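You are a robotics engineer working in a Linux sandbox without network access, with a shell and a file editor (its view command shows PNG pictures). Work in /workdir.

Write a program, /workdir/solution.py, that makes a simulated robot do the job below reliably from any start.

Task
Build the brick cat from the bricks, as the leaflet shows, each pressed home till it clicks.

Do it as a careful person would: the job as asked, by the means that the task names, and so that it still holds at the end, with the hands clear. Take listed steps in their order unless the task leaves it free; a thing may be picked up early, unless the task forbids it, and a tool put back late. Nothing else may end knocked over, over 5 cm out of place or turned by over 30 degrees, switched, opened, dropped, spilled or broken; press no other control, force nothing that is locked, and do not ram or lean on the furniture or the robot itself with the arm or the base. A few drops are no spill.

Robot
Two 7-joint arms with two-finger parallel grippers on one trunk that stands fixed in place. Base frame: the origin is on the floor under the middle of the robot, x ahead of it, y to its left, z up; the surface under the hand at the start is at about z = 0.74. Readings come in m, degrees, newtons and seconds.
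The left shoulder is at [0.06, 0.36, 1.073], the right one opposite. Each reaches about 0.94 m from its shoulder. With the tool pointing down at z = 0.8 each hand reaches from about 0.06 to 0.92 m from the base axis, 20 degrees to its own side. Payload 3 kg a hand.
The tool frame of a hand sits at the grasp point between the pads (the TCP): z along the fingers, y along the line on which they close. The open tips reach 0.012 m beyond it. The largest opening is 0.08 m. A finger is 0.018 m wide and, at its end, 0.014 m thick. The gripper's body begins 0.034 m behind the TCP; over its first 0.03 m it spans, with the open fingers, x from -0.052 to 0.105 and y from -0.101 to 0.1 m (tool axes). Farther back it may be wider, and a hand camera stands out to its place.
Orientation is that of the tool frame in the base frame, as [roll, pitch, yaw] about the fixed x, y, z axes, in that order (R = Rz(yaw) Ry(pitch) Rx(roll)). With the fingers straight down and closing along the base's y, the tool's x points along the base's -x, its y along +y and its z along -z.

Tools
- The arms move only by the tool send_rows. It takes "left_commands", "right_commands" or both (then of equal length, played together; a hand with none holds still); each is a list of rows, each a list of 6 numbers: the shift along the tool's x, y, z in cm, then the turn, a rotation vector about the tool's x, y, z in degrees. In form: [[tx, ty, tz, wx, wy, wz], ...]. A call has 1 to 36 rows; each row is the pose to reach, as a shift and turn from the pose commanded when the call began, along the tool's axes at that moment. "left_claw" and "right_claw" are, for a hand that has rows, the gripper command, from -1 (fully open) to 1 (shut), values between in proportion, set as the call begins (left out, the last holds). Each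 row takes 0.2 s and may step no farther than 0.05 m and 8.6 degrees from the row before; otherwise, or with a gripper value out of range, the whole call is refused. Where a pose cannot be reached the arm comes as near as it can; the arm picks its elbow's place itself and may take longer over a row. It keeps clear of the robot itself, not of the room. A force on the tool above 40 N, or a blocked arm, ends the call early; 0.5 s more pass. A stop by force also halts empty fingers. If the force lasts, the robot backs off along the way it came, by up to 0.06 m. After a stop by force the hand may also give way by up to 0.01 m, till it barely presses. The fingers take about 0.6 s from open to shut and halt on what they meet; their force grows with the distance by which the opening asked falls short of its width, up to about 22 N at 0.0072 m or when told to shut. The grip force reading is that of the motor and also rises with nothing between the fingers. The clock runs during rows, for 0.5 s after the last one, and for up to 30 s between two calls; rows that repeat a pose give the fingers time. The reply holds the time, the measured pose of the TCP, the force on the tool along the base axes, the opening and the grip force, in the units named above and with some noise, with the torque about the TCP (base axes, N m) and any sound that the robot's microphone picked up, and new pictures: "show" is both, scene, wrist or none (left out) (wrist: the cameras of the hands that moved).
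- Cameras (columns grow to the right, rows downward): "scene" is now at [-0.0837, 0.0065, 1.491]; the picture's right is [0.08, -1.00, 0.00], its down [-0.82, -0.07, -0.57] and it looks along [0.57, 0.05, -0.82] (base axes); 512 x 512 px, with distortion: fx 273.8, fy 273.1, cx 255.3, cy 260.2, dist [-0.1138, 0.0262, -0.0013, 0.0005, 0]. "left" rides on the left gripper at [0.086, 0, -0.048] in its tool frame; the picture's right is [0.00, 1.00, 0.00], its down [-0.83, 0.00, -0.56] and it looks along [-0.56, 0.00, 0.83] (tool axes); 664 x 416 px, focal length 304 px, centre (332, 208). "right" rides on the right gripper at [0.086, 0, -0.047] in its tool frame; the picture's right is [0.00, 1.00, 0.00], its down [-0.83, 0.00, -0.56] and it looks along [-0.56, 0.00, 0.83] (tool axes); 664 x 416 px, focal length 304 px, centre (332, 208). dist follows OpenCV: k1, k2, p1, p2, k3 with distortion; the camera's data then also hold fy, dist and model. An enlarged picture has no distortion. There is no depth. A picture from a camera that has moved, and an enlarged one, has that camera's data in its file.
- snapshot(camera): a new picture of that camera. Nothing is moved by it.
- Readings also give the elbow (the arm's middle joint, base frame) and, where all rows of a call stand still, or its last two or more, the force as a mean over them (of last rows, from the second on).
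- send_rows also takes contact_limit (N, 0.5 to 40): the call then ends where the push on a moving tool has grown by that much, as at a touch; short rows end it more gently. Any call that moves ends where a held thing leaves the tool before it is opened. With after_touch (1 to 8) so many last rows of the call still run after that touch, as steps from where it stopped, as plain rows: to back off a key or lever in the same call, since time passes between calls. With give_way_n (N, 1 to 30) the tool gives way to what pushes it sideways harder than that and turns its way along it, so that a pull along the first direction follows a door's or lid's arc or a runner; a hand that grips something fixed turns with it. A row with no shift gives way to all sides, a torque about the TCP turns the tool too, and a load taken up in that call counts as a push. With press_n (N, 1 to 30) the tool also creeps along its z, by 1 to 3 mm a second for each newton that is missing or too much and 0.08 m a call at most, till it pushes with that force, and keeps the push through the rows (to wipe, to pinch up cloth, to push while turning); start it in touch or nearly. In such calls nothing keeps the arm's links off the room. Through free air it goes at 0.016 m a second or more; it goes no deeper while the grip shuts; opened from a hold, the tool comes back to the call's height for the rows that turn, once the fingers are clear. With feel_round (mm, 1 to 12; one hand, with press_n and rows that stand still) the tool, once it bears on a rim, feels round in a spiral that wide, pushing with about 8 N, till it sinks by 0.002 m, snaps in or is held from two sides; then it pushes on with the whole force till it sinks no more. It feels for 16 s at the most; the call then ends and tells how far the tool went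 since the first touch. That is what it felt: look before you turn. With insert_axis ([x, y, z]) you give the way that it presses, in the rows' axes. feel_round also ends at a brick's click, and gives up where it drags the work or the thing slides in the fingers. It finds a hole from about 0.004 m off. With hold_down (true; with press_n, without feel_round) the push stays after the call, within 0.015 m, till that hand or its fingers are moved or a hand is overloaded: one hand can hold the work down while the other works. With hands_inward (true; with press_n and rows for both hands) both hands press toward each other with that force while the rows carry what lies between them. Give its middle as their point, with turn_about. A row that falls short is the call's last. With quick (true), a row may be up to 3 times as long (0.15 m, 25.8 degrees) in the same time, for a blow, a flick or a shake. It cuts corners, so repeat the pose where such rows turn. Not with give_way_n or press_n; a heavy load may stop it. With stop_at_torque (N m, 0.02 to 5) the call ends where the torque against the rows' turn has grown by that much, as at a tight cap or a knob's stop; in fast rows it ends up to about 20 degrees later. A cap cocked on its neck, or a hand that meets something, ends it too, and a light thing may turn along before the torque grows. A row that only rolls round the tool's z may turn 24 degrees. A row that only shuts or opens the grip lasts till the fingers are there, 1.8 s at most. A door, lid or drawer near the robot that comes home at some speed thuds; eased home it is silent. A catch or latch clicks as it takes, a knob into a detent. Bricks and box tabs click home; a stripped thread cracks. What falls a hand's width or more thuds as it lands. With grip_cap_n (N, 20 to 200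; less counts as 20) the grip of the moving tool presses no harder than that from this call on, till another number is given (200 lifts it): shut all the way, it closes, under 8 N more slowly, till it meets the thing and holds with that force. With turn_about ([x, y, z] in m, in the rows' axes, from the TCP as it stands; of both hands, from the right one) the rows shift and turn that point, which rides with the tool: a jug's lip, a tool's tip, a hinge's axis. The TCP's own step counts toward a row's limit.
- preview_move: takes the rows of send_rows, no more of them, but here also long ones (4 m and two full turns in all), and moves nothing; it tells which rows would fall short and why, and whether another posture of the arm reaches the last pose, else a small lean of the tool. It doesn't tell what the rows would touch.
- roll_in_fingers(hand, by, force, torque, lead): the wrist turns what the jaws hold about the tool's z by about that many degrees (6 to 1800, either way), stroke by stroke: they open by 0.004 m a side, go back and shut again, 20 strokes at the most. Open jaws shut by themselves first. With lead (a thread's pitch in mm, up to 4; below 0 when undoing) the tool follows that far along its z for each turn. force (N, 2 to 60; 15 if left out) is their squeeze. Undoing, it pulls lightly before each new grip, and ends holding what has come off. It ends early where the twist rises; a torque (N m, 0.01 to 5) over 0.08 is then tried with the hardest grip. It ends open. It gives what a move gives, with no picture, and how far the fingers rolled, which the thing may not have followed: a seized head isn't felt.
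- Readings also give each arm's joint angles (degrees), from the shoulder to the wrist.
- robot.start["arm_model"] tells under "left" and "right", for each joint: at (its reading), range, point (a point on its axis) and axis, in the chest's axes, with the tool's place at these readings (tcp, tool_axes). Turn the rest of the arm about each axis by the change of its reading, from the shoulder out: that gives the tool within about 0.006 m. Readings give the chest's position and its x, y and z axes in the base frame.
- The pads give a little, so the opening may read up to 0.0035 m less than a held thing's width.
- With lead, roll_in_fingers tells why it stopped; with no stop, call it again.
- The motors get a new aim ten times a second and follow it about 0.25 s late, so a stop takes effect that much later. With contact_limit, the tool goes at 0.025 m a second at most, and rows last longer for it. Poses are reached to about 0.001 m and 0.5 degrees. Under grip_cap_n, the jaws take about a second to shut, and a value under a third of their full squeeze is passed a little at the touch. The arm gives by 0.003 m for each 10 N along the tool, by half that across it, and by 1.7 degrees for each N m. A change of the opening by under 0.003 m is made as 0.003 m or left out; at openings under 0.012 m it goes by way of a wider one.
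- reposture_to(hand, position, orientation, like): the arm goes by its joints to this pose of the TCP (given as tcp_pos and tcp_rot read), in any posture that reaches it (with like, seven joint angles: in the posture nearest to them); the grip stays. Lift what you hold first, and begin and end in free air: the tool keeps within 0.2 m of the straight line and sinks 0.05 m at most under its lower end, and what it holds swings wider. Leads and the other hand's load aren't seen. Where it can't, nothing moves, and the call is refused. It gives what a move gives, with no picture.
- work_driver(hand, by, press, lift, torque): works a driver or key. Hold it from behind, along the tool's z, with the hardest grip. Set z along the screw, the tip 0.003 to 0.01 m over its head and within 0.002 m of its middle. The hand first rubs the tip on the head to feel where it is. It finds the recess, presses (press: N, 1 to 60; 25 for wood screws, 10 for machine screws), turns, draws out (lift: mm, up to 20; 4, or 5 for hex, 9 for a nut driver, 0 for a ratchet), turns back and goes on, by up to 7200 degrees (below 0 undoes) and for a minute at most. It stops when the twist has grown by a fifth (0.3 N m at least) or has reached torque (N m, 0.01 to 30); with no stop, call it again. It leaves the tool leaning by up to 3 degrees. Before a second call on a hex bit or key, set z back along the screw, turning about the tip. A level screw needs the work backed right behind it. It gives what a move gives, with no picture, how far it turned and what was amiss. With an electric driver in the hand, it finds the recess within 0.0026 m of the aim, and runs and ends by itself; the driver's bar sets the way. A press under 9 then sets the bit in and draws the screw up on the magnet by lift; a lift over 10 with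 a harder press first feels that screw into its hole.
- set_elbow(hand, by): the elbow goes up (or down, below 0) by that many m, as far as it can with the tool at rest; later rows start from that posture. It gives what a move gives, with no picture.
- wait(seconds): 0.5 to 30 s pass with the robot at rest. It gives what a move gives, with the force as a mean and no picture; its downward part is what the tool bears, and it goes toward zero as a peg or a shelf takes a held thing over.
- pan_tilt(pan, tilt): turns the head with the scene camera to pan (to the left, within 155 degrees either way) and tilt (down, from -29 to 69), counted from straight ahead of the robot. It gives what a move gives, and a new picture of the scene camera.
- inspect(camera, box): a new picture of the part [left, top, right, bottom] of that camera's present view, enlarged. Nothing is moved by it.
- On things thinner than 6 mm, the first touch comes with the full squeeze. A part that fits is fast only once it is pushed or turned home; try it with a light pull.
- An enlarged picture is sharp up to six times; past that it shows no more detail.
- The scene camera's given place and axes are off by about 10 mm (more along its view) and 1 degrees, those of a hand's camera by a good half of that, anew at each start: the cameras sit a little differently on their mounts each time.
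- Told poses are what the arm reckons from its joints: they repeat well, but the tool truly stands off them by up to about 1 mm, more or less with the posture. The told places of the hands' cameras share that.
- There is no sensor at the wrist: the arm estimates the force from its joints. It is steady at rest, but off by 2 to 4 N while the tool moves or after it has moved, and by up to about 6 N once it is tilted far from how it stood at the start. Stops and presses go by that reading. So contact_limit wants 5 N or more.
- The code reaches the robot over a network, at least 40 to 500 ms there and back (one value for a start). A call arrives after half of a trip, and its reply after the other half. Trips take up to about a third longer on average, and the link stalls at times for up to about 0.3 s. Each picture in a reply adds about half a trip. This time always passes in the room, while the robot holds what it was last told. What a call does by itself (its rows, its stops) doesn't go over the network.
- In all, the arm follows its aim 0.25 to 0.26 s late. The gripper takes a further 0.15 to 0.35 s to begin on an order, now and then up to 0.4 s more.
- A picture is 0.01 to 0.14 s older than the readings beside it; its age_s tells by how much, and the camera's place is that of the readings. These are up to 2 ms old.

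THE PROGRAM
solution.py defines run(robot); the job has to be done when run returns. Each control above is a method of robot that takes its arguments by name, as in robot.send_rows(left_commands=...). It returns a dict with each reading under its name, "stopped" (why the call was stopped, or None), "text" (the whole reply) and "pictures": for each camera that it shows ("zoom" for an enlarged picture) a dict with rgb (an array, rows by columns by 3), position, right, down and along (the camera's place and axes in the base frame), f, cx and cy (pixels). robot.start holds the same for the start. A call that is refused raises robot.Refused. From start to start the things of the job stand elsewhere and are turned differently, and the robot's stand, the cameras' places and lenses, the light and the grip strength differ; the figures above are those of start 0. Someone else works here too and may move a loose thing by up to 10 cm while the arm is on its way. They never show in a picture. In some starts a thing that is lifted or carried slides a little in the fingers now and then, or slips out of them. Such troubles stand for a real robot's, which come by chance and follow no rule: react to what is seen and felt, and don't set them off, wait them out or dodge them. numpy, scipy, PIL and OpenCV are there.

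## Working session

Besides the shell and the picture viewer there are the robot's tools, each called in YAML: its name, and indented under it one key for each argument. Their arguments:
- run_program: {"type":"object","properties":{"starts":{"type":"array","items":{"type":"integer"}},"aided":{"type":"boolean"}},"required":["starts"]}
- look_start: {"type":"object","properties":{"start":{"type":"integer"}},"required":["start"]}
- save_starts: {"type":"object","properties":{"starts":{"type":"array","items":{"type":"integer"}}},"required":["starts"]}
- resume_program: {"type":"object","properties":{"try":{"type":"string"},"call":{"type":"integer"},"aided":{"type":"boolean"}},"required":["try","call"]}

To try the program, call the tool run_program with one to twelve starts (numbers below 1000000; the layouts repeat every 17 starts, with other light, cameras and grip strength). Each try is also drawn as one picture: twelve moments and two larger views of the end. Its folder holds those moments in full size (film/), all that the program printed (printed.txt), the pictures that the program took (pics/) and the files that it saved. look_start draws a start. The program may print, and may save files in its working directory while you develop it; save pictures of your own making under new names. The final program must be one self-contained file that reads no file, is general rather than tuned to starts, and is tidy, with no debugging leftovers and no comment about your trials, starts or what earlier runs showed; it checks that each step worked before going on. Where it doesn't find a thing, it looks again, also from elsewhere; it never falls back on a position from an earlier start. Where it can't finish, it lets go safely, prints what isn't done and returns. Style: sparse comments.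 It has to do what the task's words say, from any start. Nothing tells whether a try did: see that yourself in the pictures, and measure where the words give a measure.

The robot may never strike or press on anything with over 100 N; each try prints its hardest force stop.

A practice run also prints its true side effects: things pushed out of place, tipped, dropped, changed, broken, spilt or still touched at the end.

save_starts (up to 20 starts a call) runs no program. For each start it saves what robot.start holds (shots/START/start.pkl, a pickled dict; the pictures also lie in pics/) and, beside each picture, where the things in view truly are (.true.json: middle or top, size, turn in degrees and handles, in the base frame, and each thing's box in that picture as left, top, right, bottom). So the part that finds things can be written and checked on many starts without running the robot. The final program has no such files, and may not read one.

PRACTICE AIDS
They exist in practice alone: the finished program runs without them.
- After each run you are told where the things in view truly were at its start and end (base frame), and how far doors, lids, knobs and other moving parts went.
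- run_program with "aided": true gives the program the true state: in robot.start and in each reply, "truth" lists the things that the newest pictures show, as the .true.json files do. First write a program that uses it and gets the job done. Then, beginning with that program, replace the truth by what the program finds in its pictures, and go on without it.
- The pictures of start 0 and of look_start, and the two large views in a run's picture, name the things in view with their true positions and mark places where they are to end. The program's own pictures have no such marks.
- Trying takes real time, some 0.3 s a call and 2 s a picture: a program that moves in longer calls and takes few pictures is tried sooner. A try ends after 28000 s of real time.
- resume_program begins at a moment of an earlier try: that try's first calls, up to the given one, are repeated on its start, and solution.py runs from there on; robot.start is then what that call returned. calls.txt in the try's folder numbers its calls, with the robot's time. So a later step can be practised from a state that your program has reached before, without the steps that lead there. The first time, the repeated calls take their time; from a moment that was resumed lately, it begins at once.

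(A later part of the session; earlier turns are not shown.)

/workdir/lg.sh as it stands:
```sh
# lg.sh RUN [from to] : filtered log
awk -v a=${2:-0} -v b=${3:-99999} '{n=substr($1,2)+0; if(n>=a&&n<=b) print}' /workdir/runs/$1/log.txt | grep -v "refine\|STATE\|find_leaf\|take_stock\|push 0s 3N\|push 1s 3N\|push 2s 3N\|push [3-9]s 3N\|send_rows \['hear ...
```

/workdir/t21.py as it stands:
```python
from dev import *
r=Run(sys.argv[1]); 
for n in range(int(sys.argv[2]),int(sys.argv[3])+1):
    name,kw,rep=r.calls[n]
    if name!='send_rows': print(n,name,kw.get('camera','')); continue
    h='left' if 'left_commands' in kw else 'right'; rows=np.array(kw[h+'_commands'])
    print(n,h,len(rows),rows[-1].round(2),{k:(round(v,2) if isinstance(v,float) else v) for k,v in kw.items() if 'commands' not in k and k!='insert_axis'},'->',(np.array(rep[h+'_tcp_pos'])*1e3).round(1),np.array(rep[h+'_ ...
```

run_program:
  starts: [425,426,427,428,429,430,431,432,433,434,435,436]

```text
start 425: the program ran to its end; ended at 1423 s after 560 calls; force stops 0; side effects: none; picture: runs/031_start425/film.png
truly, at the start (base frame, m): green base plate middle [0.742, 0.012, 0.745], turned -93.0 degrees; white two-by-two brick middle [0.607, -0.114, 0.752], turned 96.0 degrees; white two-by-two brick middle [0.581, 0.075, 0.752], turned 66.0 degrees; orange two-by-six brick middle [0.787, -0.196, 0.752], turned 70.0 degrees; orange two-by-four brick middle [0.711, -0.271, 0.752], turned 79.0 degrees; white two-by-two brick middle [0.789, 0.192, 0.752], turned 101.0 degrees; red two-by-two building plate middle [0.735, 0.241, 0.745], turned 86.0 degrees; brown one-by-two brick middle [0.688, -0.137, 0.752], turned 78.0 degrees; orange two-by-three brick middle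 [0.835, 0.289, 0.752], turned 80.0 degrees; white one-by-two brick middle [0.597, 0.302, 0.752], turned 121.0 degrees; orange two-by-four brick middle [0.714, 0.325, 0.752], turned -99.0 degrees; pink one-by-two building tile middle [0.636, -0.257, 0.743], turned -81.0 degrees; brown one-by-two sloped brick middle [0.677, 0.161, 0.752], turned 83.0 degrees; brown one-by-two sloped brick middle [0.633, 0.119, 0.752], turned 112.0 degrees
truly, at the end (base frame, m): green base plate middle [0.674, -0.028, 0.745], turned -96.0 degrees; white two-by-two brick middle [0.671, -0.059, 0.758], turned 84.0 degrees; white two-by-two brick middle [0.678, 0.004, 0.758], turned 84.0 degrees; orange two-by-six brick middle [0.674, -0.028, 0.777], turned 84.0 degrees; orange two-by-four brick middle [0.676, -0.012, 0.797], turned 84.0 degrees; white two-by-two brick middle [0.671, -0.059, 0.796], turned 84.0 degrees; red two-by-two building plate middle [0.671, -0.059, 0.809], turned 84.0 degrees; brown one-by-two brick middle [0.679, 0.012, 0.816], turned -6.0 degrees; orange two-by-three brick middle [0.67, -0.067, 0.822], turned -96.0 degrees; white one-by-two brick middle [0.679, 0.012, 0.835], turned 173.0 degrees; orange two-by-four brick middle [0.671, -0.059, 0.841], turned 174.0 degrees; pink one-by-two building tile middle [0.668, -0.083, 0.833], turned -6.0 degrees; brown one-by-two sloped brick middle [0.647, -0.057, 0.86], turned -96.0 degrees; brown one-by-two sloped brick middle [0.695, -0.062, 0.861], turned -96.0 degrees
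Step 4: the orange 2x4 brick slipped out of the fingers.
Step 8: the orange 2x3 brick slipped out of the fingers.
Step 13: the brown sloped brick is no longer where it was.
The cat is built.

start 426: the program ran to its end; ended at 406 s after 112 calls; force stops 0; side effects: none; picture: runs/031_start426/film.png
truly, at the start (base frame, m): green base plate middle [0.692, -0.029, 0.745], turned -107.0 degrees; white two-by-two brick middle [0.788, -0.029, 0.752], turned 86.0 degrees; white two-by-two brick middle [0.68, 0.076, 0.752], turned 82.0 degrees; orange two-by-six brick middle [0.789, -0.233, 0.752], turned 98.0 degrees; orange two-by-four brick middle [0.787, -0.121, 0.752], turned 105.0 degrees; white two-by-two brick middle [0.762, 0.21, 0.752], turned 54.0 degrees; red two-by-two building plate middle [0.785, 0.271, 0.745], turned 93.0 degrees; brown one-by-two brick middle [0.732, -0.168, 0.752], turned 110.0 degrees; orange two-by-three brick middle [0.883, 0.296, 0.752], turned 117.0 degrees; white one-by-two brick middle [0.629, 0.328, 0.752], turned 93.0 degrees; orange two-by-four brick middle [0.712, 0.302, 0.752], turned -59.0 degrees; pink one-by-two building tile middle [0.565, -0.08, 0.743], turned -99.0 degrees; brown one-by-two sloped brick middle [0.592, 0.049, 0.752], turned 53.0 degrees; brown one-by-two sloped brick middle [0.708, 0.222, 0.752], turned 71.0 degrees
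truly, at the end (base frame, m): green base plate middle [0.692, -0.029, 0.745], turned -107.0 degrees; white two-by-two brick middle [0.661, -0.16, 0.752], turned 116.0 degrees; white two-by-two brick middle [0.68, 0.076, 0.752], turned 82.0 degrees; orange two-by-six brick middle [0.781, -0.26, 0.752], turned 98.0 degrees; orange two-by-four brick middle [0.787, -0.121, 0.752], turned 105.0 degrees; white two-by-two brick middle [0.762, 0.21, 0.752], turned 54.0 degrees; red two-by-two building plate middle [0.785, 0.271, 0.745], turned 93.0 degrees; brown one-by-two brick middle [0.732, -0.168, 0.752], turned 110.0 degrees; orange two-by-three brick middle [0.964, 0.355, 0.752], turned 117.0 degrees; white one-by-two brick middle [0.629, 0.328, 0.752], turned 93.0 degrees; orange two-by-four brick middle [0.712, 0.302, 0.752], turned -59.0 degrees; pink one-by-two building tile middle [0.565, -0.08, 0.743], turned -99.0 degrees; brown one-by-two sloped brick middle [0.592, 0.049, 0.752], turned 53.0 degrees; brown one-by-two sloped brick middle [0.708, 0.222, 0.752], turned 71.0 degrees
Step 1: the orange 2x3 brick has moved.
Step 1: the orange 2x3 brick cannot be reached.
Step 1: the orange 2x3 brick cannot be reached.
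Step 1: the orange 2x3 brick cannot be reached.
Step 1: the orange 2x3 brick cannot be reached.
Step 1: the orange 2x3 brick cannot be reached.
Step 1: the orange 2x3 brick cannot be reached.
Step 1: the orange 2x3 brick cannot be reached.
Not done: still to be put on are white 2x2 brick, white 2x2 brick, orange 2x6 brick, orange 2x4 brick, white 2x2 brick, red 2x2 plate, brown 1x2 brick, orange 2x3 brick, white 1x2 brick, orange 2x4 brick, pink tile, brown sloped brick, brown sloped brick.

start 427: the program ran to its end; ended at 1281 s after 586 calls; force stops 0; side effects: none; picture: runs/031_start427/film.png
truly, at the start (base frame, m): green base plate middle [0.689, 0.002, 0.745], turned -98.0 degrees; white two-by-two brick middle [0.75, -0.109, 0.752], turned 84.0 degrees; white two-by-two brick middle [0.717, 0.228, 0.752], turned 66.0 degrees; orange two-by-six brick middle [0.807, -0.126, 0.752], turned 82.0 degrees; orange two-by-four brick middle [0.595, -0.141, 0.752], turned 113.0 degrees; white two-by-two brick middle [0.901, 0.194, 0.752], turned 79.0 degrees; red two-by-two building plate middle [0.814, 0.297, 0.745], turned 87.0 degrees; brown one-by-two brick middle [0.672, -0.137, 0.752], turned 128.0 degrees; orange two-by-three brick middle [0.906, 0.306, 0.752], turned 68.0 degrees; white one-by-two brick middle [0.704, 0.298, 0.752], turned 55.0 degrees; orange two-by-four brick middle [0.81, 0.144, 0.752], turned -115.0 degrees; pink one-by-two building tile middle [0.682, -0.246, 0.743], turned -121.0 degrees; brown one-by-two sloped brick middle [0.672, 0.117, 0.752], turned 81.0 degrees; brown one-by-two sloped brick middle [0.752, 0.104, 0.752], turned 68.0 degrees
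truly, at the end (base frame, m): green base plate middle [0.738, -0.001, 0.745], turned -95.0 degrees; white two-by-two brick middle [0.735, -0.033, 0.758], turned 85.0 degrees; white two-by-two brick middle [0.741, 0.031, 0.758], turned 85.0 degrees; orange two-by-six brick middle [0.738, -0.001, 0.777], turned 85.0 degrees; orange two-by-four brick middle [0.74, 0.015, 0.796], turned 85.0 degrees; white two-by-two brick middle [0.735, -0.033, 0.797], turned 85.0 degrees; red two-by-two building plate middle [0.736, -0.033, 0.809], turned 85.0 degrees; brown one-by-two brick middle [0.742, 0.039, 0.816], turned 175.0 degrees; orange two-by-three brick middle [0.735, -0.041, 0.822], turned 85.0 degrees; white one-by-two brick middle [0.742, 0.039, 0.835], turned -5.0 degrees; orange two-by-four brick middle [0.736, -0.033, 0.841], turned 175.0 degrees; pink one-by-two building tile middle [0.734, -0.057, 0.833], turned 175.0 degrees; brown one-by-two sloped brick middle [0.76, -0.035, 0.861], turned -95.0 degrees; brown one-by-two sloped brick middle [0.712, -0.031, 0.861], turned -95.0 degrees
Step 1: the white 2x2 brick slipped out of the fingers.
Step 12: the brown sloped brick slipped out of the fingers.
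The cat is built.

start 428: the program ran to its end; ended at 1142 s after 567 calls; force stops 0; side effects: none; picture: runs/031_start428/film.png
truly, at the start (base frame, m): green base plate middle [0.67, -0.034, 0.745], turned -108.0 degrees; white two-by-two brick middle [0.758, -0.031, 0.752], turned 128.0 degrees; white two-by-two brick middle [0.749, 0.151, 0.752], turned 85.0 degrees; orange two-by-six brick middle [0.777, -0.234, 0.752], turned 97.0 degrees; orange two-by-four brick middle [0.702, -0.224, 0.752], turned 86.0 degrees; white two-by-two brick middle [0.745, 0.237, 0.752], turned 73.0 degrees; red two-by-two building plate middle [0.78, 0.3, 0.745], turned 75.0 degrees; brown one-by-two brick middle [0.677, -0.141, 0.752], turned 103.0 degrees; orange two-by-three brick middle [0.889, 0.239, 0.752], turned 123.0 degrees; white one-by-two brick middle [0.591, 0.23, 0.752], turned 67.0 degrees; orange two-by-four brick middle [0.714, 0.311, 0.752], turned -99.0 degrees; pink one-by-two building tile middle [0.761, -0.105, 0.743], turned -81.0 degrees; brown one-by-two sloped brick middle [0.605, 0.148, 0.752], turned 82.0 degrees; brown one-by-two sloped brick middle [0.648, 0.184, 0.752], turned 103.0 degrees
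truly, at the end (base frame, m): green base plate middle [0.659, -0.039, 0.745], turned -108.0 degrees; white two-by-two brick middle [0.649, -0.07, 0.758], turned 162.0 degrees; white two-by-two brick middle [0.669, -0.009, 0.758], turned 72.0 degrees; orange two-by-six brick middle [0.659, -0.039, 0.777], turned 72.0 degrees; orange two-by-four brick middle [0.664, -0.024, 0.797], turned 72.0 degrees; white two-by-two brick middle [0.649, -0.07, 0.796], turned 72.0 degrees; brown one-by-two brick middle [0.671, -0.001, 0.816], turned 162.0 degrees; orange two-by-three brick middle [0.647, -0.077, 0.822], turned 72.0 degrees; white one-by-two brick middle [0.671, -0.001, 0.835], turned -18.0 degrees; orange two-by-four brick middle [0.649, -0.07, 0.841], turned -18.0 degrees; pink one-by-two building tile middle [0.642, -0.093, 0.833], turned 163.0 degrees; brown one-by-two sloped brick middle [0.672, -0.077, 0.861], turned -107.0 degrees; brown one-by-two sloped brick middle [0.626, -0.063, 0.861], turned -108.0 degrees
Step 8: the orange 2x3 brick slipped out of the fingers.
Step 11: the pink tile slipped out of the fingers.
Step 13: the brown sloped brick slipped out of the fingers.
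The cat is built.

start 429: the program ran to its end; ended at 1074 s after 533 calls; force stops 0; side effects: none; picture: runs/031_start429/film.png
truly, at the start (base frame, m): green base plate middle [0.715, -0.029, 0.745], turned -99.0 degrees; white two-by-two brick middle [0.806, -0.03, 0.752], turned 119.0 degrees; white two-by-two brick middle [0.708, 0.201, 0.752], turned 68.0 degrees; orange two-by-six brick middle [0.789, -0.197, 0.752], turned 98.0 degrees; orange two-by-four brick middle [0.713, -0.226, 0.752], turned 84.0 degrees; white two-by-two brick middle [0.815, 0.161, 0.752], turned 85.0 degrees; red two-by-two building plate middle [0.705, 0.273, 0.745], turned 92.0 degrees; brown one-by-two brick middle [0.565, -0.087, 0.752], turned 104.0 degrees; orange two-by-three brick middle [0.845, 0.26, 0.752], turned 91.0 degrees; white one-by-two brick middle [0.656, 0.326, 0.752], turned 62.0 degrees; orange two-by-four brick middle [0.579, 0.246, 0.752], turned -92.0 degrees; pink one-by-two building tile middle [0.639, -0.142, 0.743], turned -65.0 degrees; brown one-by-two sloped brick middle [0.728, 0.085, 0.752], turned 92.0 degrees; brown one-by-two sloped brick middle [0.758, 0.173, 0.752], turned 95.0 degrees
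truly, at the end (base frame, m): green base plate middle [0.685, -0.011, 0.745], turned -97.0 degrees; white two-by-two brick middle [0.681, -0.043, 0.758], turned 83.0 degrees; white two-by-two brick middle [0.681, -0.043, 0.796], turned 83.0 degrees; orange two-by-six brick middle [0.685, -0.011, 0.777], turned 83.0 degrees; orange two-by-four brick middle [0.687, 0.005, 0.797], turned 83.0 degrees; white two-by-two brick middle [0.689, 0.021, 0.758], turned 83.0 degrees; red two-by-two building plate middle [0.681, -0.043, 0.809], turned 83.0 degrees; brown one-by-two brick middle [0.69, 0.029, 0.816], turned 173.0 degrees; orange two-by-three brick middle [0.68, -0.051, 0.822], turned 83.0 degrees; white one-by-two brick middle [0.69, 0.029, 0.835], turned -7.0 degrees; orange two-by-four brick middle [0.681, -0.043, 0.841], turned -7.0 degrees; pink one-by-two building tile middle [0.678, -0.067, 0.833], turned -7.0 degrees; brown one-by-two sloped brick middle [0.705, -0.046, 0.861], turned -97.0 degrees; brown one-by-two sloped brick middle [0.657, -0.04, 0.86], turned -97.0 degrees
Step 7: the brown 1x2 brick slipped out of the fingers.
Step 13: the brown sloped brick slipped out of the fingers.
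The cat is built.

start 430: the program ran to its end; ended at 1257 s after 504 calls; force stops 0; side effects: none; picture: runs/031_start430/film.png
truly, at the start (base frame, m): green base plate middle [0.701, -0.032, 0.745], turned -108.0 degrees; white two-by-two brick middle [0.735, -0.147, 0.752], turned 106.0 degrees; white two-by-two brick middle [0.601, 0.071, 0.752], turned 63.0 degrees; orange two-by-six brick middle [0.788, -0.158, 0.752], turned 90.0 degrees; orange two-by-four brick middle [0.591, -0.242, 0.752], turned 111.0 degrees; white two-by-two brick middle [0.731, 0.162, 0.752], turned 80.0 degrees; red two-by-two building plate middle [0.796, 0.282, 0.745], turned 72.0 degrees; brown one-by-two brick middle [0.589, -0.084, 0.752], turned 84.0 degrees; orange two-by-three brick middle [0.85, 0.249, 0.752], turned 85.0 degrees; white one-by-two brick middle [0.563, 0.221, 0.752], turned 97.0 degrees; orange two-by-four brick middle [0.727, 0.289, 0.752], turned -92.0 degrees; pink one-by-two building tile middle [0.578, -0.173, 0.743], turned -85.0 degrees; brown one-by-two sloped brick middle [0.652, 0.125, 0.752], turned 84.0 degrees; brown one-by-two sloped brick middle [0.791, 0.187, 0.752], turned 75.0 degrees; leaflet middle [1.012, -0.05, 0.873], turned -78.0 degrees
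truly, at the end (base frame, m): green base plate middle [0.685, -0.028, 0.745], turned -106.0 degrees; white two-by-two brick middle [0.676, -0.059, 0.758], turned 75.0 degrees; white two-by-two brick middle [0.693, 0.003, 0.758], turned 75.0 degrees; orange two-by-six brick middle [0.685, -0.028, 0.777], turned 74.0 degrees; orange two-by-four brick middle [0.689, -0.012, 0.796], turned 74.0 degrees; white two-by-two brick middle [0.676, -0.059, 0.797], turned 75.0 degrees; brown one-by-two brick middle [0.695, 0.011, 0.816], turned 165.0 degrees; orange two-by-three brick middle [0.674, -0.066, 0.822], turned 75.0 degrees; white one-by-two brick middle [0.695, 0.011, 0.835], turned 165.0 degrees; orange two-by-four brick middle [0.676, -0.059, 0.841], turned -15.0 degrees; pink one-by-two building tile middle [0.67, -0.082, 0.833], turned -15.0 degrees; brown one-by-two sloped brick middle [0.699, -0.065, 0.861], turned -105.0 degrees; brown one-by-two sloped brick middle [0.653, -0.053, 0.861], turned -105.0 degrees
Step 4: the orange 2x4 brick slipped out of the fingers.
Step 8: the orange 2x3 brick slipped out of the fingers.
Step 11: the pink tile slipped out of the fingers.
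The cat is built.

start 431: the program ran to its end; ended at 1044 s after 468 calls; force stops 0; side effects: none; picture: runs/031_start431/film.png
truly, at the start (base frame, m): green base plate middle [0.692, 0.005, 0.745], turned -124.0 degrees; white two-by-two brick middle [0.731, -0.119, 0.752], turned 76.0 degrees; white two-by-two brick middle [0.715, 0.129, 0.752], turned 58.0 degrees; orange two-by-six brick middle [0.815, -0.128, 0.752], turned 78.0 degrees; orange two-by-four brick middle [0.731, -0.247, 0.752], turned 78.0 degrees; white two-by-two brick middle [0.763, 0.205, 0.752], turned 69.0 degrees; red two-by-two building plate middle [0.783, 0.308, 0.745], turned 108.0 degrees; brown one-by-two brick middle [0.642, -0.116, 0.752], turned 80.0 degrees; orange two-by-three brick middle [0.833, 0.156, 0.752], turned 84.0 degrees; white one-by-two brick middle [0.623, 0.258, 0.752], turned 92.0 degrees; orange two-by-four brick middle [0.713, 0.325, 0.752], turned -122.0 degrees; pink one-by-two building tile middle [0.621, -0.211, 0.743], turned -77.0 degrees; brown one-by-two sloped brick middle [0.775, 0.123, 0.752], turned 93.0 degrees; brown one-by-two sloped brick middle [0.55, 0.169, 0.752], turned 105.0 degrees
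truly, at the end (base frame, m): green base plate middle [0.679, 0.002, 0.745], turned -125.0 degrees; white two-by-two brick middle [0.697, 0.028, 0.758], turned 55.0 degrees; white two-by-two brick middle [0.66, -0.024, 0.758], turned 55.0 degrees; orange two-by-six brick middle [0.678, 0.002, 0.777], turned 55.0 degrees; orange two-by-four brick middle [0.688, 0.015, 0.797], turned 55.0 degrees; white two-by-two brick middle [0.66, -0.024, 0.796], turned 55.0 degrees; brown one-by-two brick middle [0.701, 0.034, 0.816], turned 145.0 degrees; orange two-by-three brick middle [0.655, -0.031, 0.822], turned 55.0 degrees; white one-by-two brick middle [0.701, 0.034, 0.835], turned 145.0 degrees; orange two-by-four brick middle [0.66, -0.024, 0.841], turned -35.0 degrees; pink one-by-two building tile middle [0.646, -0.044, 0.833], turned 145.0 degrees; brown one-by-two sloped brick middle [0.679, -0.038, 0.861], turned -125.0 degrees; brown one-by-two sloped brick middle [0.64, -0.01, 0.86], turned -125.0 degrees
Step 1: the white 2x2 brick slipped out of the fingers.
Step 4: the orange 2x4 brick slipped out of the fingers.
Step 11: the pink tile slipped out of the fingers.
The cat is built.

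start 432: the program ran to its end; ended at 1940 s after 851 calls; force stops 0; side effects: brick cat on the floor; picture: runs/031_start432/film.png
truly, at the start (base frame, m): green base plate middle [0.745, -0.017, 0.745], turned -109.0 degrees; white two-by-two brick middle [0.603, -0.144, 0.752], turned 122.0 degrees; white two-by-two brick middle [0.601, 0.203, 0.752], turned 121.0 degrees; orange two-by-six brick middle [0.785, -0.153, 0.752], turned 66.0 degrees; orange two-by-four brick middle [0.76, -0.263, 0.752], turned 106.0 degrees; white two-by-two brick middle [0.72, 0.177, 0.752], turned 73.0 degrees; red two-by-two building plate middle [0.774, 0.292, 0.745], turned 99.0 degrees; brown one-by-two brick middle [0.605, -0.087, 0.752], turned 106.0 degrees; orange two-by-three brick middle [0.899, 0.292, 0.752], turned 112.0 degrees; white one-by-two brick middle [0.795, 0.199, 0.752], turned 129.0 degrees; orange two-by-four brick middle [0.709, 0.272, 0.752], turned -94.0 degrees; pink one-by-two building tile middle [0.553, -0.207, 0.743], turned -99.0 degrees; brown one-by-two sloped brick middle [0.562, 0.121, 0.752], turned 108.0 degrees; brown one-by-two sloped brick middle [0.634, 0.146, 0.752], turned 96.0 degrees
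truly, at the end (base frame, m): green base plate middle [0.703, 0.029, 0.745], turned -107.0 degrees; white two-by-two brick middle [0.694, -0.001, 0.797], turned 163.0 degrees; white two-by-two brick middle [0.712, 0.06, 0.758], turned 163.0 degrees; orange two-by-six brick middle [0.703, 0.029, 0.777], turned 73.0 degrees; orange two-by-four brick middle [0.694, -0.002, 0.841], turned 163.0 degrees; white two-by-two brick middle [0.694, -0.001, 0.758], turned 73.0 degrees; red two-by-two building plate middle [0.694, -0.001, 0.809], turned 73.0 degrees; brown one-by-two brick middle [0.715, 0.068, 0.816], turned 163.0 degrees; orange two-by-three brick middle [0.692, -0.009, 0.822], turned -107.0 degrees; white one-by-two brick middle [0.715, 0.068, 0.835], turned 163.0 degrees; orange two-by-four brick middle [0.708, 0.045, 0.797], turned -107.0 degrees; pink one-by-two building tile middle [0.687, -0.024, 0.833], turned -17.0 degrees; brown one-by-two sloped brick middle [0.39, -0.138, 0.008], turned -131.0 degrees; brown one-by-two sloped brick middle [0.717, -0.009, 0.86], turned -107.0 degrees; leaflet middle [0.992, -0.067, 0.873], turned -73.0 degrees
Step 1: the green base plate has moved.
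Step 7: the brown 1x2 brick slipped out of the fingers.
Step 9: the white 1x2 brick slipped out of the fingers.
Step 13: the brown sloped brick slipped out of the fingers.
Step 13: the brown sloped brick is not to be seen.
Step 13: the brown sloped brick is not to be seen.
Step 13: the brown sloped brick is not to be seen.
Step 13: the brown sloped brick is not to be seen.
Step 13: the brown sloped brick is not to be seen.
Step 13: the brown sloped brick is not to be seen.
(stopped by the call limit)

start 433: the program ran to its end; ended at 1094 s after 543 calls; force stops 0; side effects: none; picture: runs/031_start433/film.png
truly, at the start (base frame, m): green base plate middle [0.755, -0.002, 0.745], turned -83.0 degrees; white two-by-two brick middle [0.66, -0.097, 0.752], turned 123.0 degrees; white two-by-two brick middle [0.64, 0.058, 0.752], turned 103.0 degrees; orange two-by-six brick middle [0.849, -0.078, 0.752], turned 78.0 degrees; orange two-by-four brick middle [0.733, -0.231, 0.752], turned 113.0 degrees; white two-by-two brick middle [0.709, 0.1, 0.752], turned 84.0 degrees; red two-by-two building plate middle [0.807, 0.296, 0.745], turned 67.0 degrees; brown one-by-two brick middle [0.75, -0.155, 0.752], turned 57.0 degrees; orange two-by-three brick middle [0.861, 0.236, 0.752], turned 88.0 degrees; white one-by-two brick middle [0.65, 0.315, 0.752], turned 73.0 degrees; orange two-by-four brick middle [0.707, 0.277, 0.752], turned -81.0 degrees; pink one-by-two building tile middle [0.791, -0.248, 0.743], turned -95.0 degrees; brown one-by-two sloped brick middle [0.651, 0.135, 0.752], turned 120.0 degrees; brown one-by-two sloped brick middle [0.737, 0.171, 0.752], turned 96.0 degrees
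truly, at the end (base frame, m): green base plate middle [0.618, -0.031, 0.745], turned -82.0 degrees; white two-by-two brick middle [0.622, -0.062, 0.797], turned -172.0 degrees; white two-by-two brick middle [0.622, -0.062, 0.758], turned 98.0 degrees; orange two-by-six brick middle [0.618, -0.031, 0.777], turned 98.0 degrees; orange two-by-four brick middle [0.616, -0.015, 0.797], turned 98.0 degrees; white two-by-two brick middle [0.614, 0.001, 0.758], turned 98.0 degrees; red two-by-two building plate middle [0.622, -0.062, 0.809], turned -82.0 degrees; brown one-by-two brick middle [0.613, 0.009, 0.816], turned 8.0 degrees; orange two-by-three brick middle [0.623, -0.07, 0.822], turned 98.0 degrees; white one-by-two brick middle [0.613, 0.009, 0.835], turned 8.0 degrees; orange two-by-four brick middle [0.622, -0.062, 0.841], turned 8.0 degrees; pink one-by-two building tile middle [0.625, -0.086, 0.833], turned -172.0 degrees; brown one-by-two sloped brick middle [0.646, -0.059, 0.861], turned -82.0 degrees; brown one-by-two sloped brick middle [0.598, -0.066, 0.861], turned -83.0 degrees
Step 6: the red 2x2 plate slipped out of the fingers.
Step 9: the white 1x2 brick slipped out of the fingers.
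The cat is built.

start 434: the program ran to its end; ended at 1024 s after 491 calls; force stops 0; side effects: none; picture: runs/031_start434/film.png
truly, at the start (base frame, m): green base plate middle [0.703, -0.018, 0.745], turned -75.0 degrees; white two-by-two brick middle [0.619, -0.062, 0.752], turned 103.0 degrees; white two-by-two brick middle [0.791, 0.09, 0.752], turned 116.0 degrees; orange two-by-six brick middle [0.841, -0.159, 0.752], turned 85.0 degrees; orange two-by-four brick middle [0.744, -0.253, 0.752], turned 84.0 degrees; white two-by-two brick middle [0.811, 0.153, 0.752], turned 65.0 degrees; red two-by-two building plate middle [0.703, 0.243, 0.745], turned 86.0 degrees; brown one-by-two brick middle [0.67, -0.133, 0.752], turned 61.0 degrees; orange two-by-three brick middle [0.862, 0.293, 0.752], turned 99.0 degrees; white one-by-two brick middle [0.586, 0.175, 0.752], turned 109.0 degrees; orange two-by-four brick middle [0.723, 0.315, 0.752], turned -83.0 degrees; pink one-by-two building tile middle [0.634, -0.225, 0.743], turned -99.0 degrees; brown one-by-two sloped brick middle [0.76, 0.206, 0.752], turned 85.0 degrees; brown one-by-two sloped brick middle [0.614, 0.099, 0.752], turned 73.0 degrees
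truly, at the end (base frame, m): green base plate middle [0.683, -0.021, 0.745], turned -76.0 degrees; white two-by-two brick middle [0.69, -0.052, 0.758], turned 104.0 degrees; white two-by-two brick middle [0.675, 0.01, 0.758], turned 104.0 degrees; orange two-by-six brick middle [0.683, -0.021, 0.777], turned 104.0 degrees; orange two-by-four brick middle [0.679, -0.006, 0.797], turned 104.0 degrees; white two-by-two brick middle [0.691, -0.052, 0.796], turned 104.0 degrees; red two-by-two building plate middle [0.691, -0.052, 0.809], turned -76.0 degrees; brown one-by-two brick middle [0.673, 0.017, 0.816], turned 14.0 degrees; orange two-by-three brick middle [0.693, -0.06, 0.822], turned 104.0 degrees; white one-by-two brick middle [0.673, 0.017, 0.835], turned -166.0 degrees; orange two-by-four brick middle [0.691, -0.052, 0.841], turned -166.0 degrees; pink one-by-two building tile middle [0.697, -0.076, 0.833], turned -166.0 degrees; brown one-by-two sloped brick middle [0.668, -0.058, 0.861], turned -76.0 degrees; brown one-by-two sloped brick middle [0.714, -0.046, 0.86], turned -76.0 degrees
Step 4: the orange 2x4 brick slipped out of the fingers.
Step 4: the orange 2x4 brick is no longer where it was.
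Step 6: the red 2x2 plate slipped out of the fingers.
The cat is built.

start 435: the program ran to its end; ended at 1537 s after 686 calls; force stops 1, the hardest at 40 N; side effects: none; picture: runs/031_start435/film.png
truly, at the start (base frame, m): green base plate middle [0.689, -0.039, 0.745], turned -97.0 degrees; white two-by-two brick middle [0.721, -0.164, 0.752], turned 94.0 degrees; white two-by-two brick middle [0.819, 0.104, 0.752], turned 128.0 degrees; orange two-by-six brick middle [0.801, -0.133, 0.752], turned 65.0 degrees; orange two-by-four brick middle [0.614, -0.206, 0.752], turned 91.0 degrees; white two-by-two brick middle [0.842, 0.232, 0.752], turned 71.0 degrees; red two-by-two building plate middle [0.77, 0.334, 0.745], turned 60.0 degrees; brown one-by-two brick middle [0.773, -0.044, 0.752], turned 52.0 degrees; orange two-by-three brick middle [0.872, 0.318, 0.752], turned 83.0 degrees; white one-by-two brick middle [0.756, 0.239, 0.752], turned 89.0 degrees; orange two-by-four brick middle [0.703, 0.317, 0.752], turned -86.0 degrees; pink one-by-two building tile middle [0.673, -0.261, 0.743], turned -117.0 degrees; brown one-by-two sloped brick middle [0.724, 0.096, 0.752], turned 80.0 degrees; brown one-by-two sloped brick middle [0.583, 0.168, 0.752], turned 105.0 degrees
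truly, at the end (base frame, m): green base plate middle [0.682, -0.04, 0.745], turned -97.0 degrees; white two-by-two brick middle [0.679, -0.071, 0.758], turned 83.0 degrees; white two-by-two brick middle [0.686, -0.008, 0.758], turned 83.0 degrees; orange two-by-six brick middle [0.682, -0.04, 0.777], turned 83.0 degrees; orange two-by-four brick middle [0.684, -0.024, 0.797], turned 83.0 degrees; white two-by-two brick middle [0.679, -0.071, 0.797], turned 83.0 degrees; red two-by-two building plate middle [0.679, -0.071, 0.809], turned 83.0 degrees; brown one-by-two brick middle [0.687, 0.0, 0.816], turned -7.0 degrees; orange two-by-three brick middle [0.678, -0.079, 0.822], turned 83.0 degrees; white one-by-two brick middle [0.687, 0.0, 0.835], turned 173.0 degrees; orange two-by-four brick middle [0.679, -0.071, 0.841], turned -7.0 degrees; pink one-by-two building tile middle [0.676, -0.095, 0.833], turned -7.0 degrees; brown one-by-two sloped brick middle [0.702, -0.074, 0.861], turned -97.0 degrees; brown one-by-two sloped brick middle [0.655, -0.068, 0.861], turned -97.0 degrees
Step 2: the white 2x2 brick slipped out of the fingers.
Step 11: the pink tile slipped out of the fingers.
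Step 11: the pink tile slipped out of the fingers.
Step 13: the brown sloped brick slipped out of the fingers.
The cat is built.

start 436: the program ran to its end; ended at 1061 s after 500 calls; force stops 0; side effects: none; picture: runs/031_start436/film.png
truly, at the start (base frame, m): green base plate middle [0.686, -0.006, 0.745], turned -78.0 degrees; white two-by-two brick middle [0.708, -0.185, 0.752], turned 60.0 degrees; white two-by-two brick middle [0.817, 0.092, 0.752], turned 87.0 degrees; orange two-by-six brick middle [0.819, -0.088, 0.752], turned 105.0 degrees; orange two-by-four brick middle [0.773, -0.271, 0.752], turned 82.0 degrees; white two-by-two brick middle [0.818, 0.167, 0.752], turned 84.0 degrees; red two-by-two building plate middle [0.742, 0.184, 0.745], turned 103.0 degrees; brown one-by-two brick middle [0.638, -0.157, 0.752], turned 83.0 degrees; orange two-by-three brick middle [0.763, 0.358, 0.752], turned 86.0 degrees; white one-by-two brick middle [0.584, 0.308, 0.752], turned 67.0 degrees; orange two-by-four brick middle [0.717, 0.273, 0.752], turned -79.0 degrees; pink one-by-two building tile middle [0.64, -0.223, 0.743], turned -82.0 degrees; brown one-by-two sloped brick middle [0.752, 0.111, 0.752], turned 82.0 degrees; brown one-by-two sloped brick middle [0.659, 0.269, 0.752], turned 125.0 degrees
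truly, at the end (base frame, m): green base plate middle [0.671, -0.004, 0.745], turned -78.0 degrees; white two-by-two brick middle [0.664, 0.027, 0.758], turned 102.0 degrees; orange two-by-six brick middle [0.671, -0.004, 0.777], turned 102.0 degrees; orange two-by-four brick middle [0.668, 0.011, 0.797], turned 102.0 degrees; white two-by-two brick middle [0.677, -0.036, 0.797], turned 102.0 degrees; red two-by-two building plate middle [0.677, -0.036, 0.809], turned 102.0 degrees; brown one-by-two brick middle [0.663, 0.035, 0.816], turned 12.0 degrees; orange two-by-three brick middle [0.679, -0.043, 0.822], turned 102.0 degrees; white one-by-two brick middle [0.663, 0.035, 0.835], turned 12.0 degrees; orange two-by-four brick middle [0.678, -0.036, 0.841], turned 12.0 degrees; pink one-by-two building tile middle [0.682, -0.059, 0.833], turned -168.0 degrees; brown one-by-two sloped brick middle [0.701, -0.031, 0.861], turned -78.0 degrees; brown one-by-two sloped brick middle [0.654, -0.04, 0.861], turned -78.0 degrees
Step 1: the white 2x2 brick has moved.
Step 2: the white 2x2 brick slipped out of the fingers.
Step 12: the brown sloped brick slipped out of the fingers.
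The cat is built.
```

```bash
cd /workdir; W=200 sh lg.sh 031_start426 40 112 | head -40; grep -n "DROP\|TROUBLE" runs/031_start432/log.txt | cut -c1-160 | head -20; grep -n "stopped" runs/031_start435/log.txt | grep -v "contact\|push" | cut -c1-260 | head
```

```text
[45] survey 181s orange 2x4 brick (711.6,301.7,740.4|121.3) 0.92; white 2x2 brick (680.5,77.0,740.4|82.0) 0.93; white 2x2 brick (761.5,210.1,740.4|53.5) 0.91; white 1x2 brick (627.6,328.2,740.4|94.0) 
[52] pick 42s right white 2x2 brick (787.0,-28.9,740.4|86.1) grip [0. 0. 16.14] [-0.55 -7.98 -3.91] op 0.0311 held [1.47 -0. 15.87]
[55] send_rows ["stopped in row 13 (right hand): the force on the tool changed by as much as was asked; the commanded pose now lies on the row's line, as far along as the tool got"]
[58] set_down 16s (659.4,-160.3,756.3|-153.5)
[58] survey 0s orange 2x4 brick (711.6,301.7,740.4|121.3) 0.92; white 2x2 brick (680.5,77.0,740.4|82.0) 0.93; white 2x2 brick (761.5,210.1,740.4|53.5) 0.91; white 1x2 brick (627.6,328.2,740.4|94.0) 0.
[65] pick 25s right orange 2x6 brick (788.7,-233.0,740.4|98.2) grip [0. 0. 19.18] [1. -6.93 -81.79] op 0.0314 held [-0.56 -0. 18.86]
[68] send_rows ["stopped in row 10 (right hand): the force on the tool changed by as much as was asked; the commanded pose now lies on the row's line, as far along as the tool got"]
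[71] set_down 17s (779.9,-259.4,759.2|98.2)
[71] survey 0s orange 2x4 brick (711.6,301.7,740.4|121.3) 0.92; white 2x2 brick (680.5,77.0,740.4|82.0) 0.93; white 2x2 brick (761.5,210.1,740.4|53.5) 0.91; white 1x2 brick (627.6,328.2,740.4|94.0) 0.
[76] pick TROUBLE the orange 2x3 brick has moved
[76] pick TROUBLE the orange 2x3 brick has moved
[76] prepare TROUBLE the orange 2x3 brick has moved
[76] work TROUBLE the orange 2x3 brick has moved
[79] find_base 1s (693.2,-28.6,740.4|-106.9)
[98] survey 115s orange 2x4 brick (712.7,302.0,740.4|121.3) 0.92; white 2x2 brick (679.4,76.3,740.4|82.0) 0.93; white 2x2 brick (762.5,209.8,740.4|53.9) 0.91; white 1x2 brick (629.0,327.3,740.4|93.9) 
[98] plan_drag 0s None
[98] shift_cat 0s False (693.2,-29.1,740.4|-106.9)
[98] prepare TROUBLE the orange 2x3 brick cannot be reached
[98] work TROUBLE the orange 2x3 brick cannot be reached
[101] find_base 1s (693.0,-29.8,740.4|-107.0)
[101] survey 0s orange 2x4 brick (712.7,302.0,740.4|121.3) 0.92; white 2x2 brick (679.4,76.3,740.4|82.0) 0.93; white 2x2 brick (762.5,209.8,740.4|53.9) 0.91; white 1x2 brick (629.0,327.3,740.4|93.9) 0
[101] plan_drag 0s None
[101] shift_cat 0s False (693.1,-29.6,740.4|-107.0)
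[101] prepare TROUBLE the orange 2x3 brick cannot be reached
[101] work TROUBLE the orange 2x3 brick cannot be reached
[103] find_base 1s (692.8,-29.3,740.4|-107.0)
[103] survey 0s orange 2x4 brick (712.7,302.0,740.4|121.3) 0.92; white 2x2 brick (679.4,76.3,740.4|82.0) 0.93; white 2x2 brick (762.5,209.8,740.4|53.9) 0.91; white 1x2 brick (629.0,327.3,740.4|93.9) 0
[103] plan_drag 0s None
[103] shift_cat 0s False (693.0,-29.2,740.4|-106.9)
[103] prepare TROUBLE the orange 2x3 brick cannot be reached
[103] work TROUBLE the orange 2x3 brick cannot be reached
[105] find_base 2s (692.8,-29.2,740.4|-106.9)
[105] survey 0s orange 2x4 brick (712.7,302.0,740.4|121.3) 0.92; white 2x2 brick (679.4,76.3,740.4|82.0) 0.93; white 2x2 brick (762.5,209.8,740.4|53.9) 0.91; white 1x2 brick (629.0,327.3,740.4|93.9) 0
[105] plan_drag 0s None
[105] shift_cat 0s False (693.0,-29.3,740.4|-106.9)
[105] prepare TROUBLE the orange 2x3 brick cannot be reached
[105] work TROUBLE the orange 2x3 brick cannot be reached
[107] find_base 1s (692.9,-29.2,740.4|-107.0)
[107] survey 0s orange 2x4 brick (712.7,302.0,740.4|121.3) 0.92; white 2x2 brick (679.4,76.3,740.4|82.0) 0.93; white 2x2 brick (762.5,209.8,740.4|53.9) 0.91; white 1x2 brick (629.0,327.3,740.4|93.9) 0
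[107] plan_drag 0s None
40:[74] pick TROUBLE the green base plate has moved
41:[74] pick TROUBLE the green base plate has moved
42:[74] shift_cat TROUBLE the green base plate has moved
43:[74] prepare TROUBLE the green base plate has moved
44:[74] work TROUBLE the green base plate has moved
197:[239] DROP brown 1x2 brick [0.73 0.08 0.86]
198:[240] add_next TROUBLE the brown 1x2 brick slipped out of the fingers
199:[240] work TROUBLE the brown 1x2 brick slipped out of the fingers
265:[326] add_next TROUBLE the white 1x2 brick slipped out of the fingers
266:[326] work TROUBLE the white 1x2 brick slipped out of the fingers
366:[457] DROP brown sloped brick [0.67 0.01 0.9 ]
368:[458] add_next TROUBLE the brown sloped brick slipped out of the fingers
369:[458] work TROUBLE the brown sloped brick slipped out of the fingers
400:[559] add_next TROUBLE the brown sloped brick is not to be seen
401:[559] work TROUBLE the brown sloped brick is not to be seen
429:[608] add_next TROUBLE the brown sloped brick is not to be seen
430:[608] work TROUBLE the brown sloped brick is not to be seen
458:[657] add_next TROUBLE the brown sloped brick is not to be seen
459:[657] work TROUBLE the brown sloped brick is not to be seen
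487:[718] add_next TROUBLE the brown sloped brick is not to be seen
30:[56] send_rows ["stopped in row 13 (left hand): the force on the tool changed by as much as was asked; the commanded pose now lies on the row's line, as far along as the tool got"]
36:[69] send_rows ["stopped in row 12 (left hand): the force on the tool changed by as much as was asked; the commanded pose now lies on the row's line, as far along as the tool got"]
47:[96] send_rows ["stopped in row 11 (left hand): the force on the tool changed by as much as was asked; the commanded pose now lies on the row's line, as far along as the tool got"]
74:[129] send_rows ['stopped in row 8 (left hand): the held thing left the tool; the commanded pose is now the measured one']
137:[216] send_rows ['stopped in row 5 (right hand): the force on the tool passed its limit at 40 N (the readings are from after the stop); the commanded pose is now the measured one']
170:[251] send_rows ["stopped in row 12 (left hand): the force on the tool changed by as much as was asked; the commanded pose now lies on the row's line, as far along as the tool got"]
271:[355] send_rows ["stopped in row 12 (right hand): the force on the tool changed by as much as was asked; the commanded pose now lies on the row's line, as far along as the tool got"]
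274:[359] send_rows ['heard: thud', 'stopped in row 12 (right hand): the held thing left the tool; the commanded pose is now the measured one']
284:[404] send_rows ["stopped in row 10 (right hand): the force on the tool changed by as much as was asked; the commanded pose now lies on the row's line, as far along as the tool got"]
290:[437] send_rows ["stopped in row 13 (right hand): the force on the tool changed by as much as was asked; the commanded pose now lies on the row's line, as far along as the tool got"]
```

View /workdir/runs/031_start426/film.png

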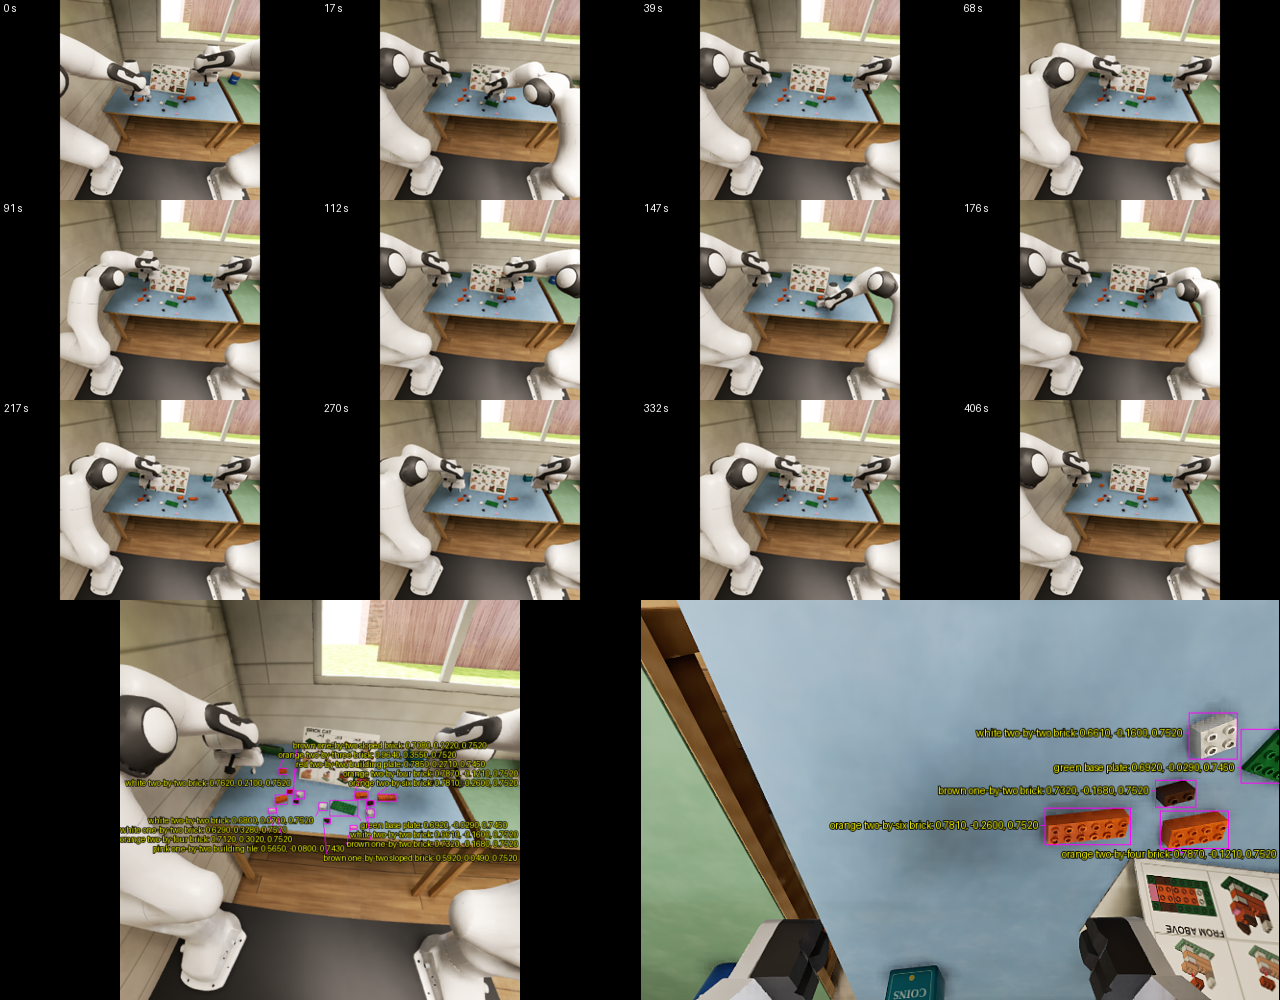

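```bash
cd /workdir && W=230 sh lg.sh 031_start435 195 225 | head -30; python t21.py 031_start435 210 218; echo; W=200 sh lg.sh 031_start432 450 480 | head; python t21.py 031_start432 453 461
```

```text
[198] watch_base 0s (683.7,-41.3,741.3|-96.2) [-0. 0.01]
[198] is_on 2s True 0.89
[205] pick 15s right orange 2x4 brick (613.8,-206.4,741.2|91.2) grip [0. 0. 20.] [0. -0. 91.22] op 0.031 held [-0.31 0. 19.86]
[208] watch_held 2s [-0.91 0.04 19.81] [-0.02 -0.21] yaw -0.02
[208] watch_base 0s (683.7,-41.9,741.5|-96.2) [-0. 0.01]
[208] sight 3s home (685.4,-26.7,806.0|-96.2) slack 89 heading 84
[211] hover 2s [0.64 0.14 6.64] [0.22 -0.01 -0.02] F [1.0, 2.3, 0.6]
[213] feel 8s 1.2
[214] push 5s 6N [1.14 0.14 3.94] F [-1.0, 0.9, 6.0] 
[215] push 3s 25N [1.14 0.34 2.54] F [-4.1, -1.1, 25.5] 
[216] send_rows ['stopped in row 5 (right hand): the force on the tool passed its limit at 40 N (the readings are from after the stop); the commanded pose is now the measured one']
[216] push 3s 30N [1.24 0.64 0.04] F [-1.2, 2.3, 0.6] 
[218] rock 6s [4.34 2.14 -4.76] click
[222] watch_base 0s (685.8,-41.9,741.7|-96.1) [0. 0.01]
[222] is_on 1s True 0.87
210 right 6 [ 0.01 -0.03  2.02  0.28 -0.09  0.02] {'contact_limit': 8} -> [685.1 -26.7 815.4] [-179.8    0.   -96.2] F [1.6 2.6 0.5] op 0.031   
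211 right 5 [ 0.   -0.03  0.3  -0.22  0.01  0.02] {'contact_limit': 6} -> [686.  -26.6 812.6] [-179.8    0.   -96.2] F [1.  2.3 0.6] op 0.031   
212 right 8 [0. 0. 0. 0. 0. 0.] {'press_n': 3.2} -> [686.4 -26.2 810.1] [-179.9    0.   -96.2] F [-0.4  1.4  3.4] op 0.031   
213 right 21 [0. 0. 0. 0. 0. 0.] {'press_n': 3.2} -> [686.5 -26.6 809.9] [-179.7    0.3  -96.2] F [0.1 1.2 3.9] op 0.031   
214 right 8 [0. 0. 0. 0. 0. 0.] {'press_n': 6.5} -> [686.5 -26.6 809.9] [-179.7    0.2  -96.2] F [-1.   0.9  6. ] op 0.031   
215 right 8 [0. 0. 0. 0. 0. 0.] {'press_n': 24.8} -> [686.5 -26.4 808.5] [-179.3    0.3  -96.2] F [-4.1 -1.1 25.5] op 0.031   
216 right 8 [0. 0. 0. 0. 0. 0.] {'press_n': 29.76} -> [686.6 -26.1 806. ] [-179.2    0.3  -96.2] F [-1.2  2.3  0.6] op 0.0313 stopped in row 5 (right hand): the force on the tool passed   
217 right 4 [0.  0.  0.  0.6 0.  0. ] {'press_n': 24.8, 'turn_about': [-0.0009065956866301517, 3.891238390985041e-05, 0.019811060697688454]} -> [688.9 -24.7 801.9] [-178.4    0.6  -96.2] F [-5.3  0.3 21.3] op 0.0313   
218 right 4 [ 0.   0.   0.  -1.2  0.   0. ] {'press_n': 24.8, 'turn_about': [-0.0009065956866301517, 3.891238390985041e-05, 0.019811060697688454]} -> [689.7 -24.6 801.2] [-179.6    0.7  -96.2] F [-6.4  0.1 24. ] op 0.0313  click 

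[455] pick 20s left brown sloped brick (561.8,120.3,739.9|108.4) grip [-5. 0. 20.] [0. -0. -71.56] op 0.0146 held [5.5 -0. 20.68]
[457] send_rows ['heard: thud']
[457] DROP brown sloped brick [0.67 0.01 0.9 ]
[458] send_rows ['heard: thud']
[458] add_next TROUBLE the brown sloped brick slipped out of the fingers
[458] work TROUBLE the brown sloped brick slipped out of the fingers
[461] find_base 7s (703.8,29.1,739.9|-106.6)
453 left 8 [-0.03 -0.09  3.1   0.1   0.1  -0.44] {'contact_limit': 8} -> [563.8 115.1 760.6] [179.9   0.1 108.5] F [1.1 0.1 0.6] op 0.0258   
454 left 3 [0. 0. 0. 0. 0. 0.] {'left_claw': 1.0} -> [563.8 115.2 760.6] [179.9   0.1 108.5] F [0.9 0.  0.6] op 0.0146   
455 left 4 [-0.  0. -2.  0. -0. -0.] {} -> [563.5 115.3 780.4] [179.9   0.1 108.5] F [ 0.9 -0.6  1. ] op 0.0146   
456 left 23 [ -12.72    6.67  -12.47   -0.19    0.13 -137.29] {} -> [666.9  15.7 904.6] [ 180.     0.1 -114.5] F [0.6 0.  1.2] op 0.0146   
457 left 4 [ 0.36 -1.    0.    0.    0.    0.  ] {'left_claw': 0.41} -> [674.7   8.6 904.3] [ 179.9    0.1 -113.9] F [ 1.1 -0.4  1. ] op 0.0238  thud 
458 left 3 [0. 0. 0. 0. 0. 0.] {'left_claw': 1.0} -> [674.7   8.6 904.1] [ 179.9    0.1 -113.9] F [ 0.9 -0.5  1.1] op 0.0  thud 
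459 left 4 [-0.01  0.01 -3.5  -0.   -0.   -0.  ] {} -> [674.5   8.7 939.4] [ 179.9    0.1 -113.9] F [ 1.2 -1.3  1.4] op 0.0   
460 left 11 [-14.86   7.67   0.15  -7.93  12.44  65.77] {'left_claw': -1.0} -> [665.3 176.4 938.5] [179.9 -14.2 179.7] F [ 1.2 -2.4  0. ] op 0.0795   
461 snapshot left
```

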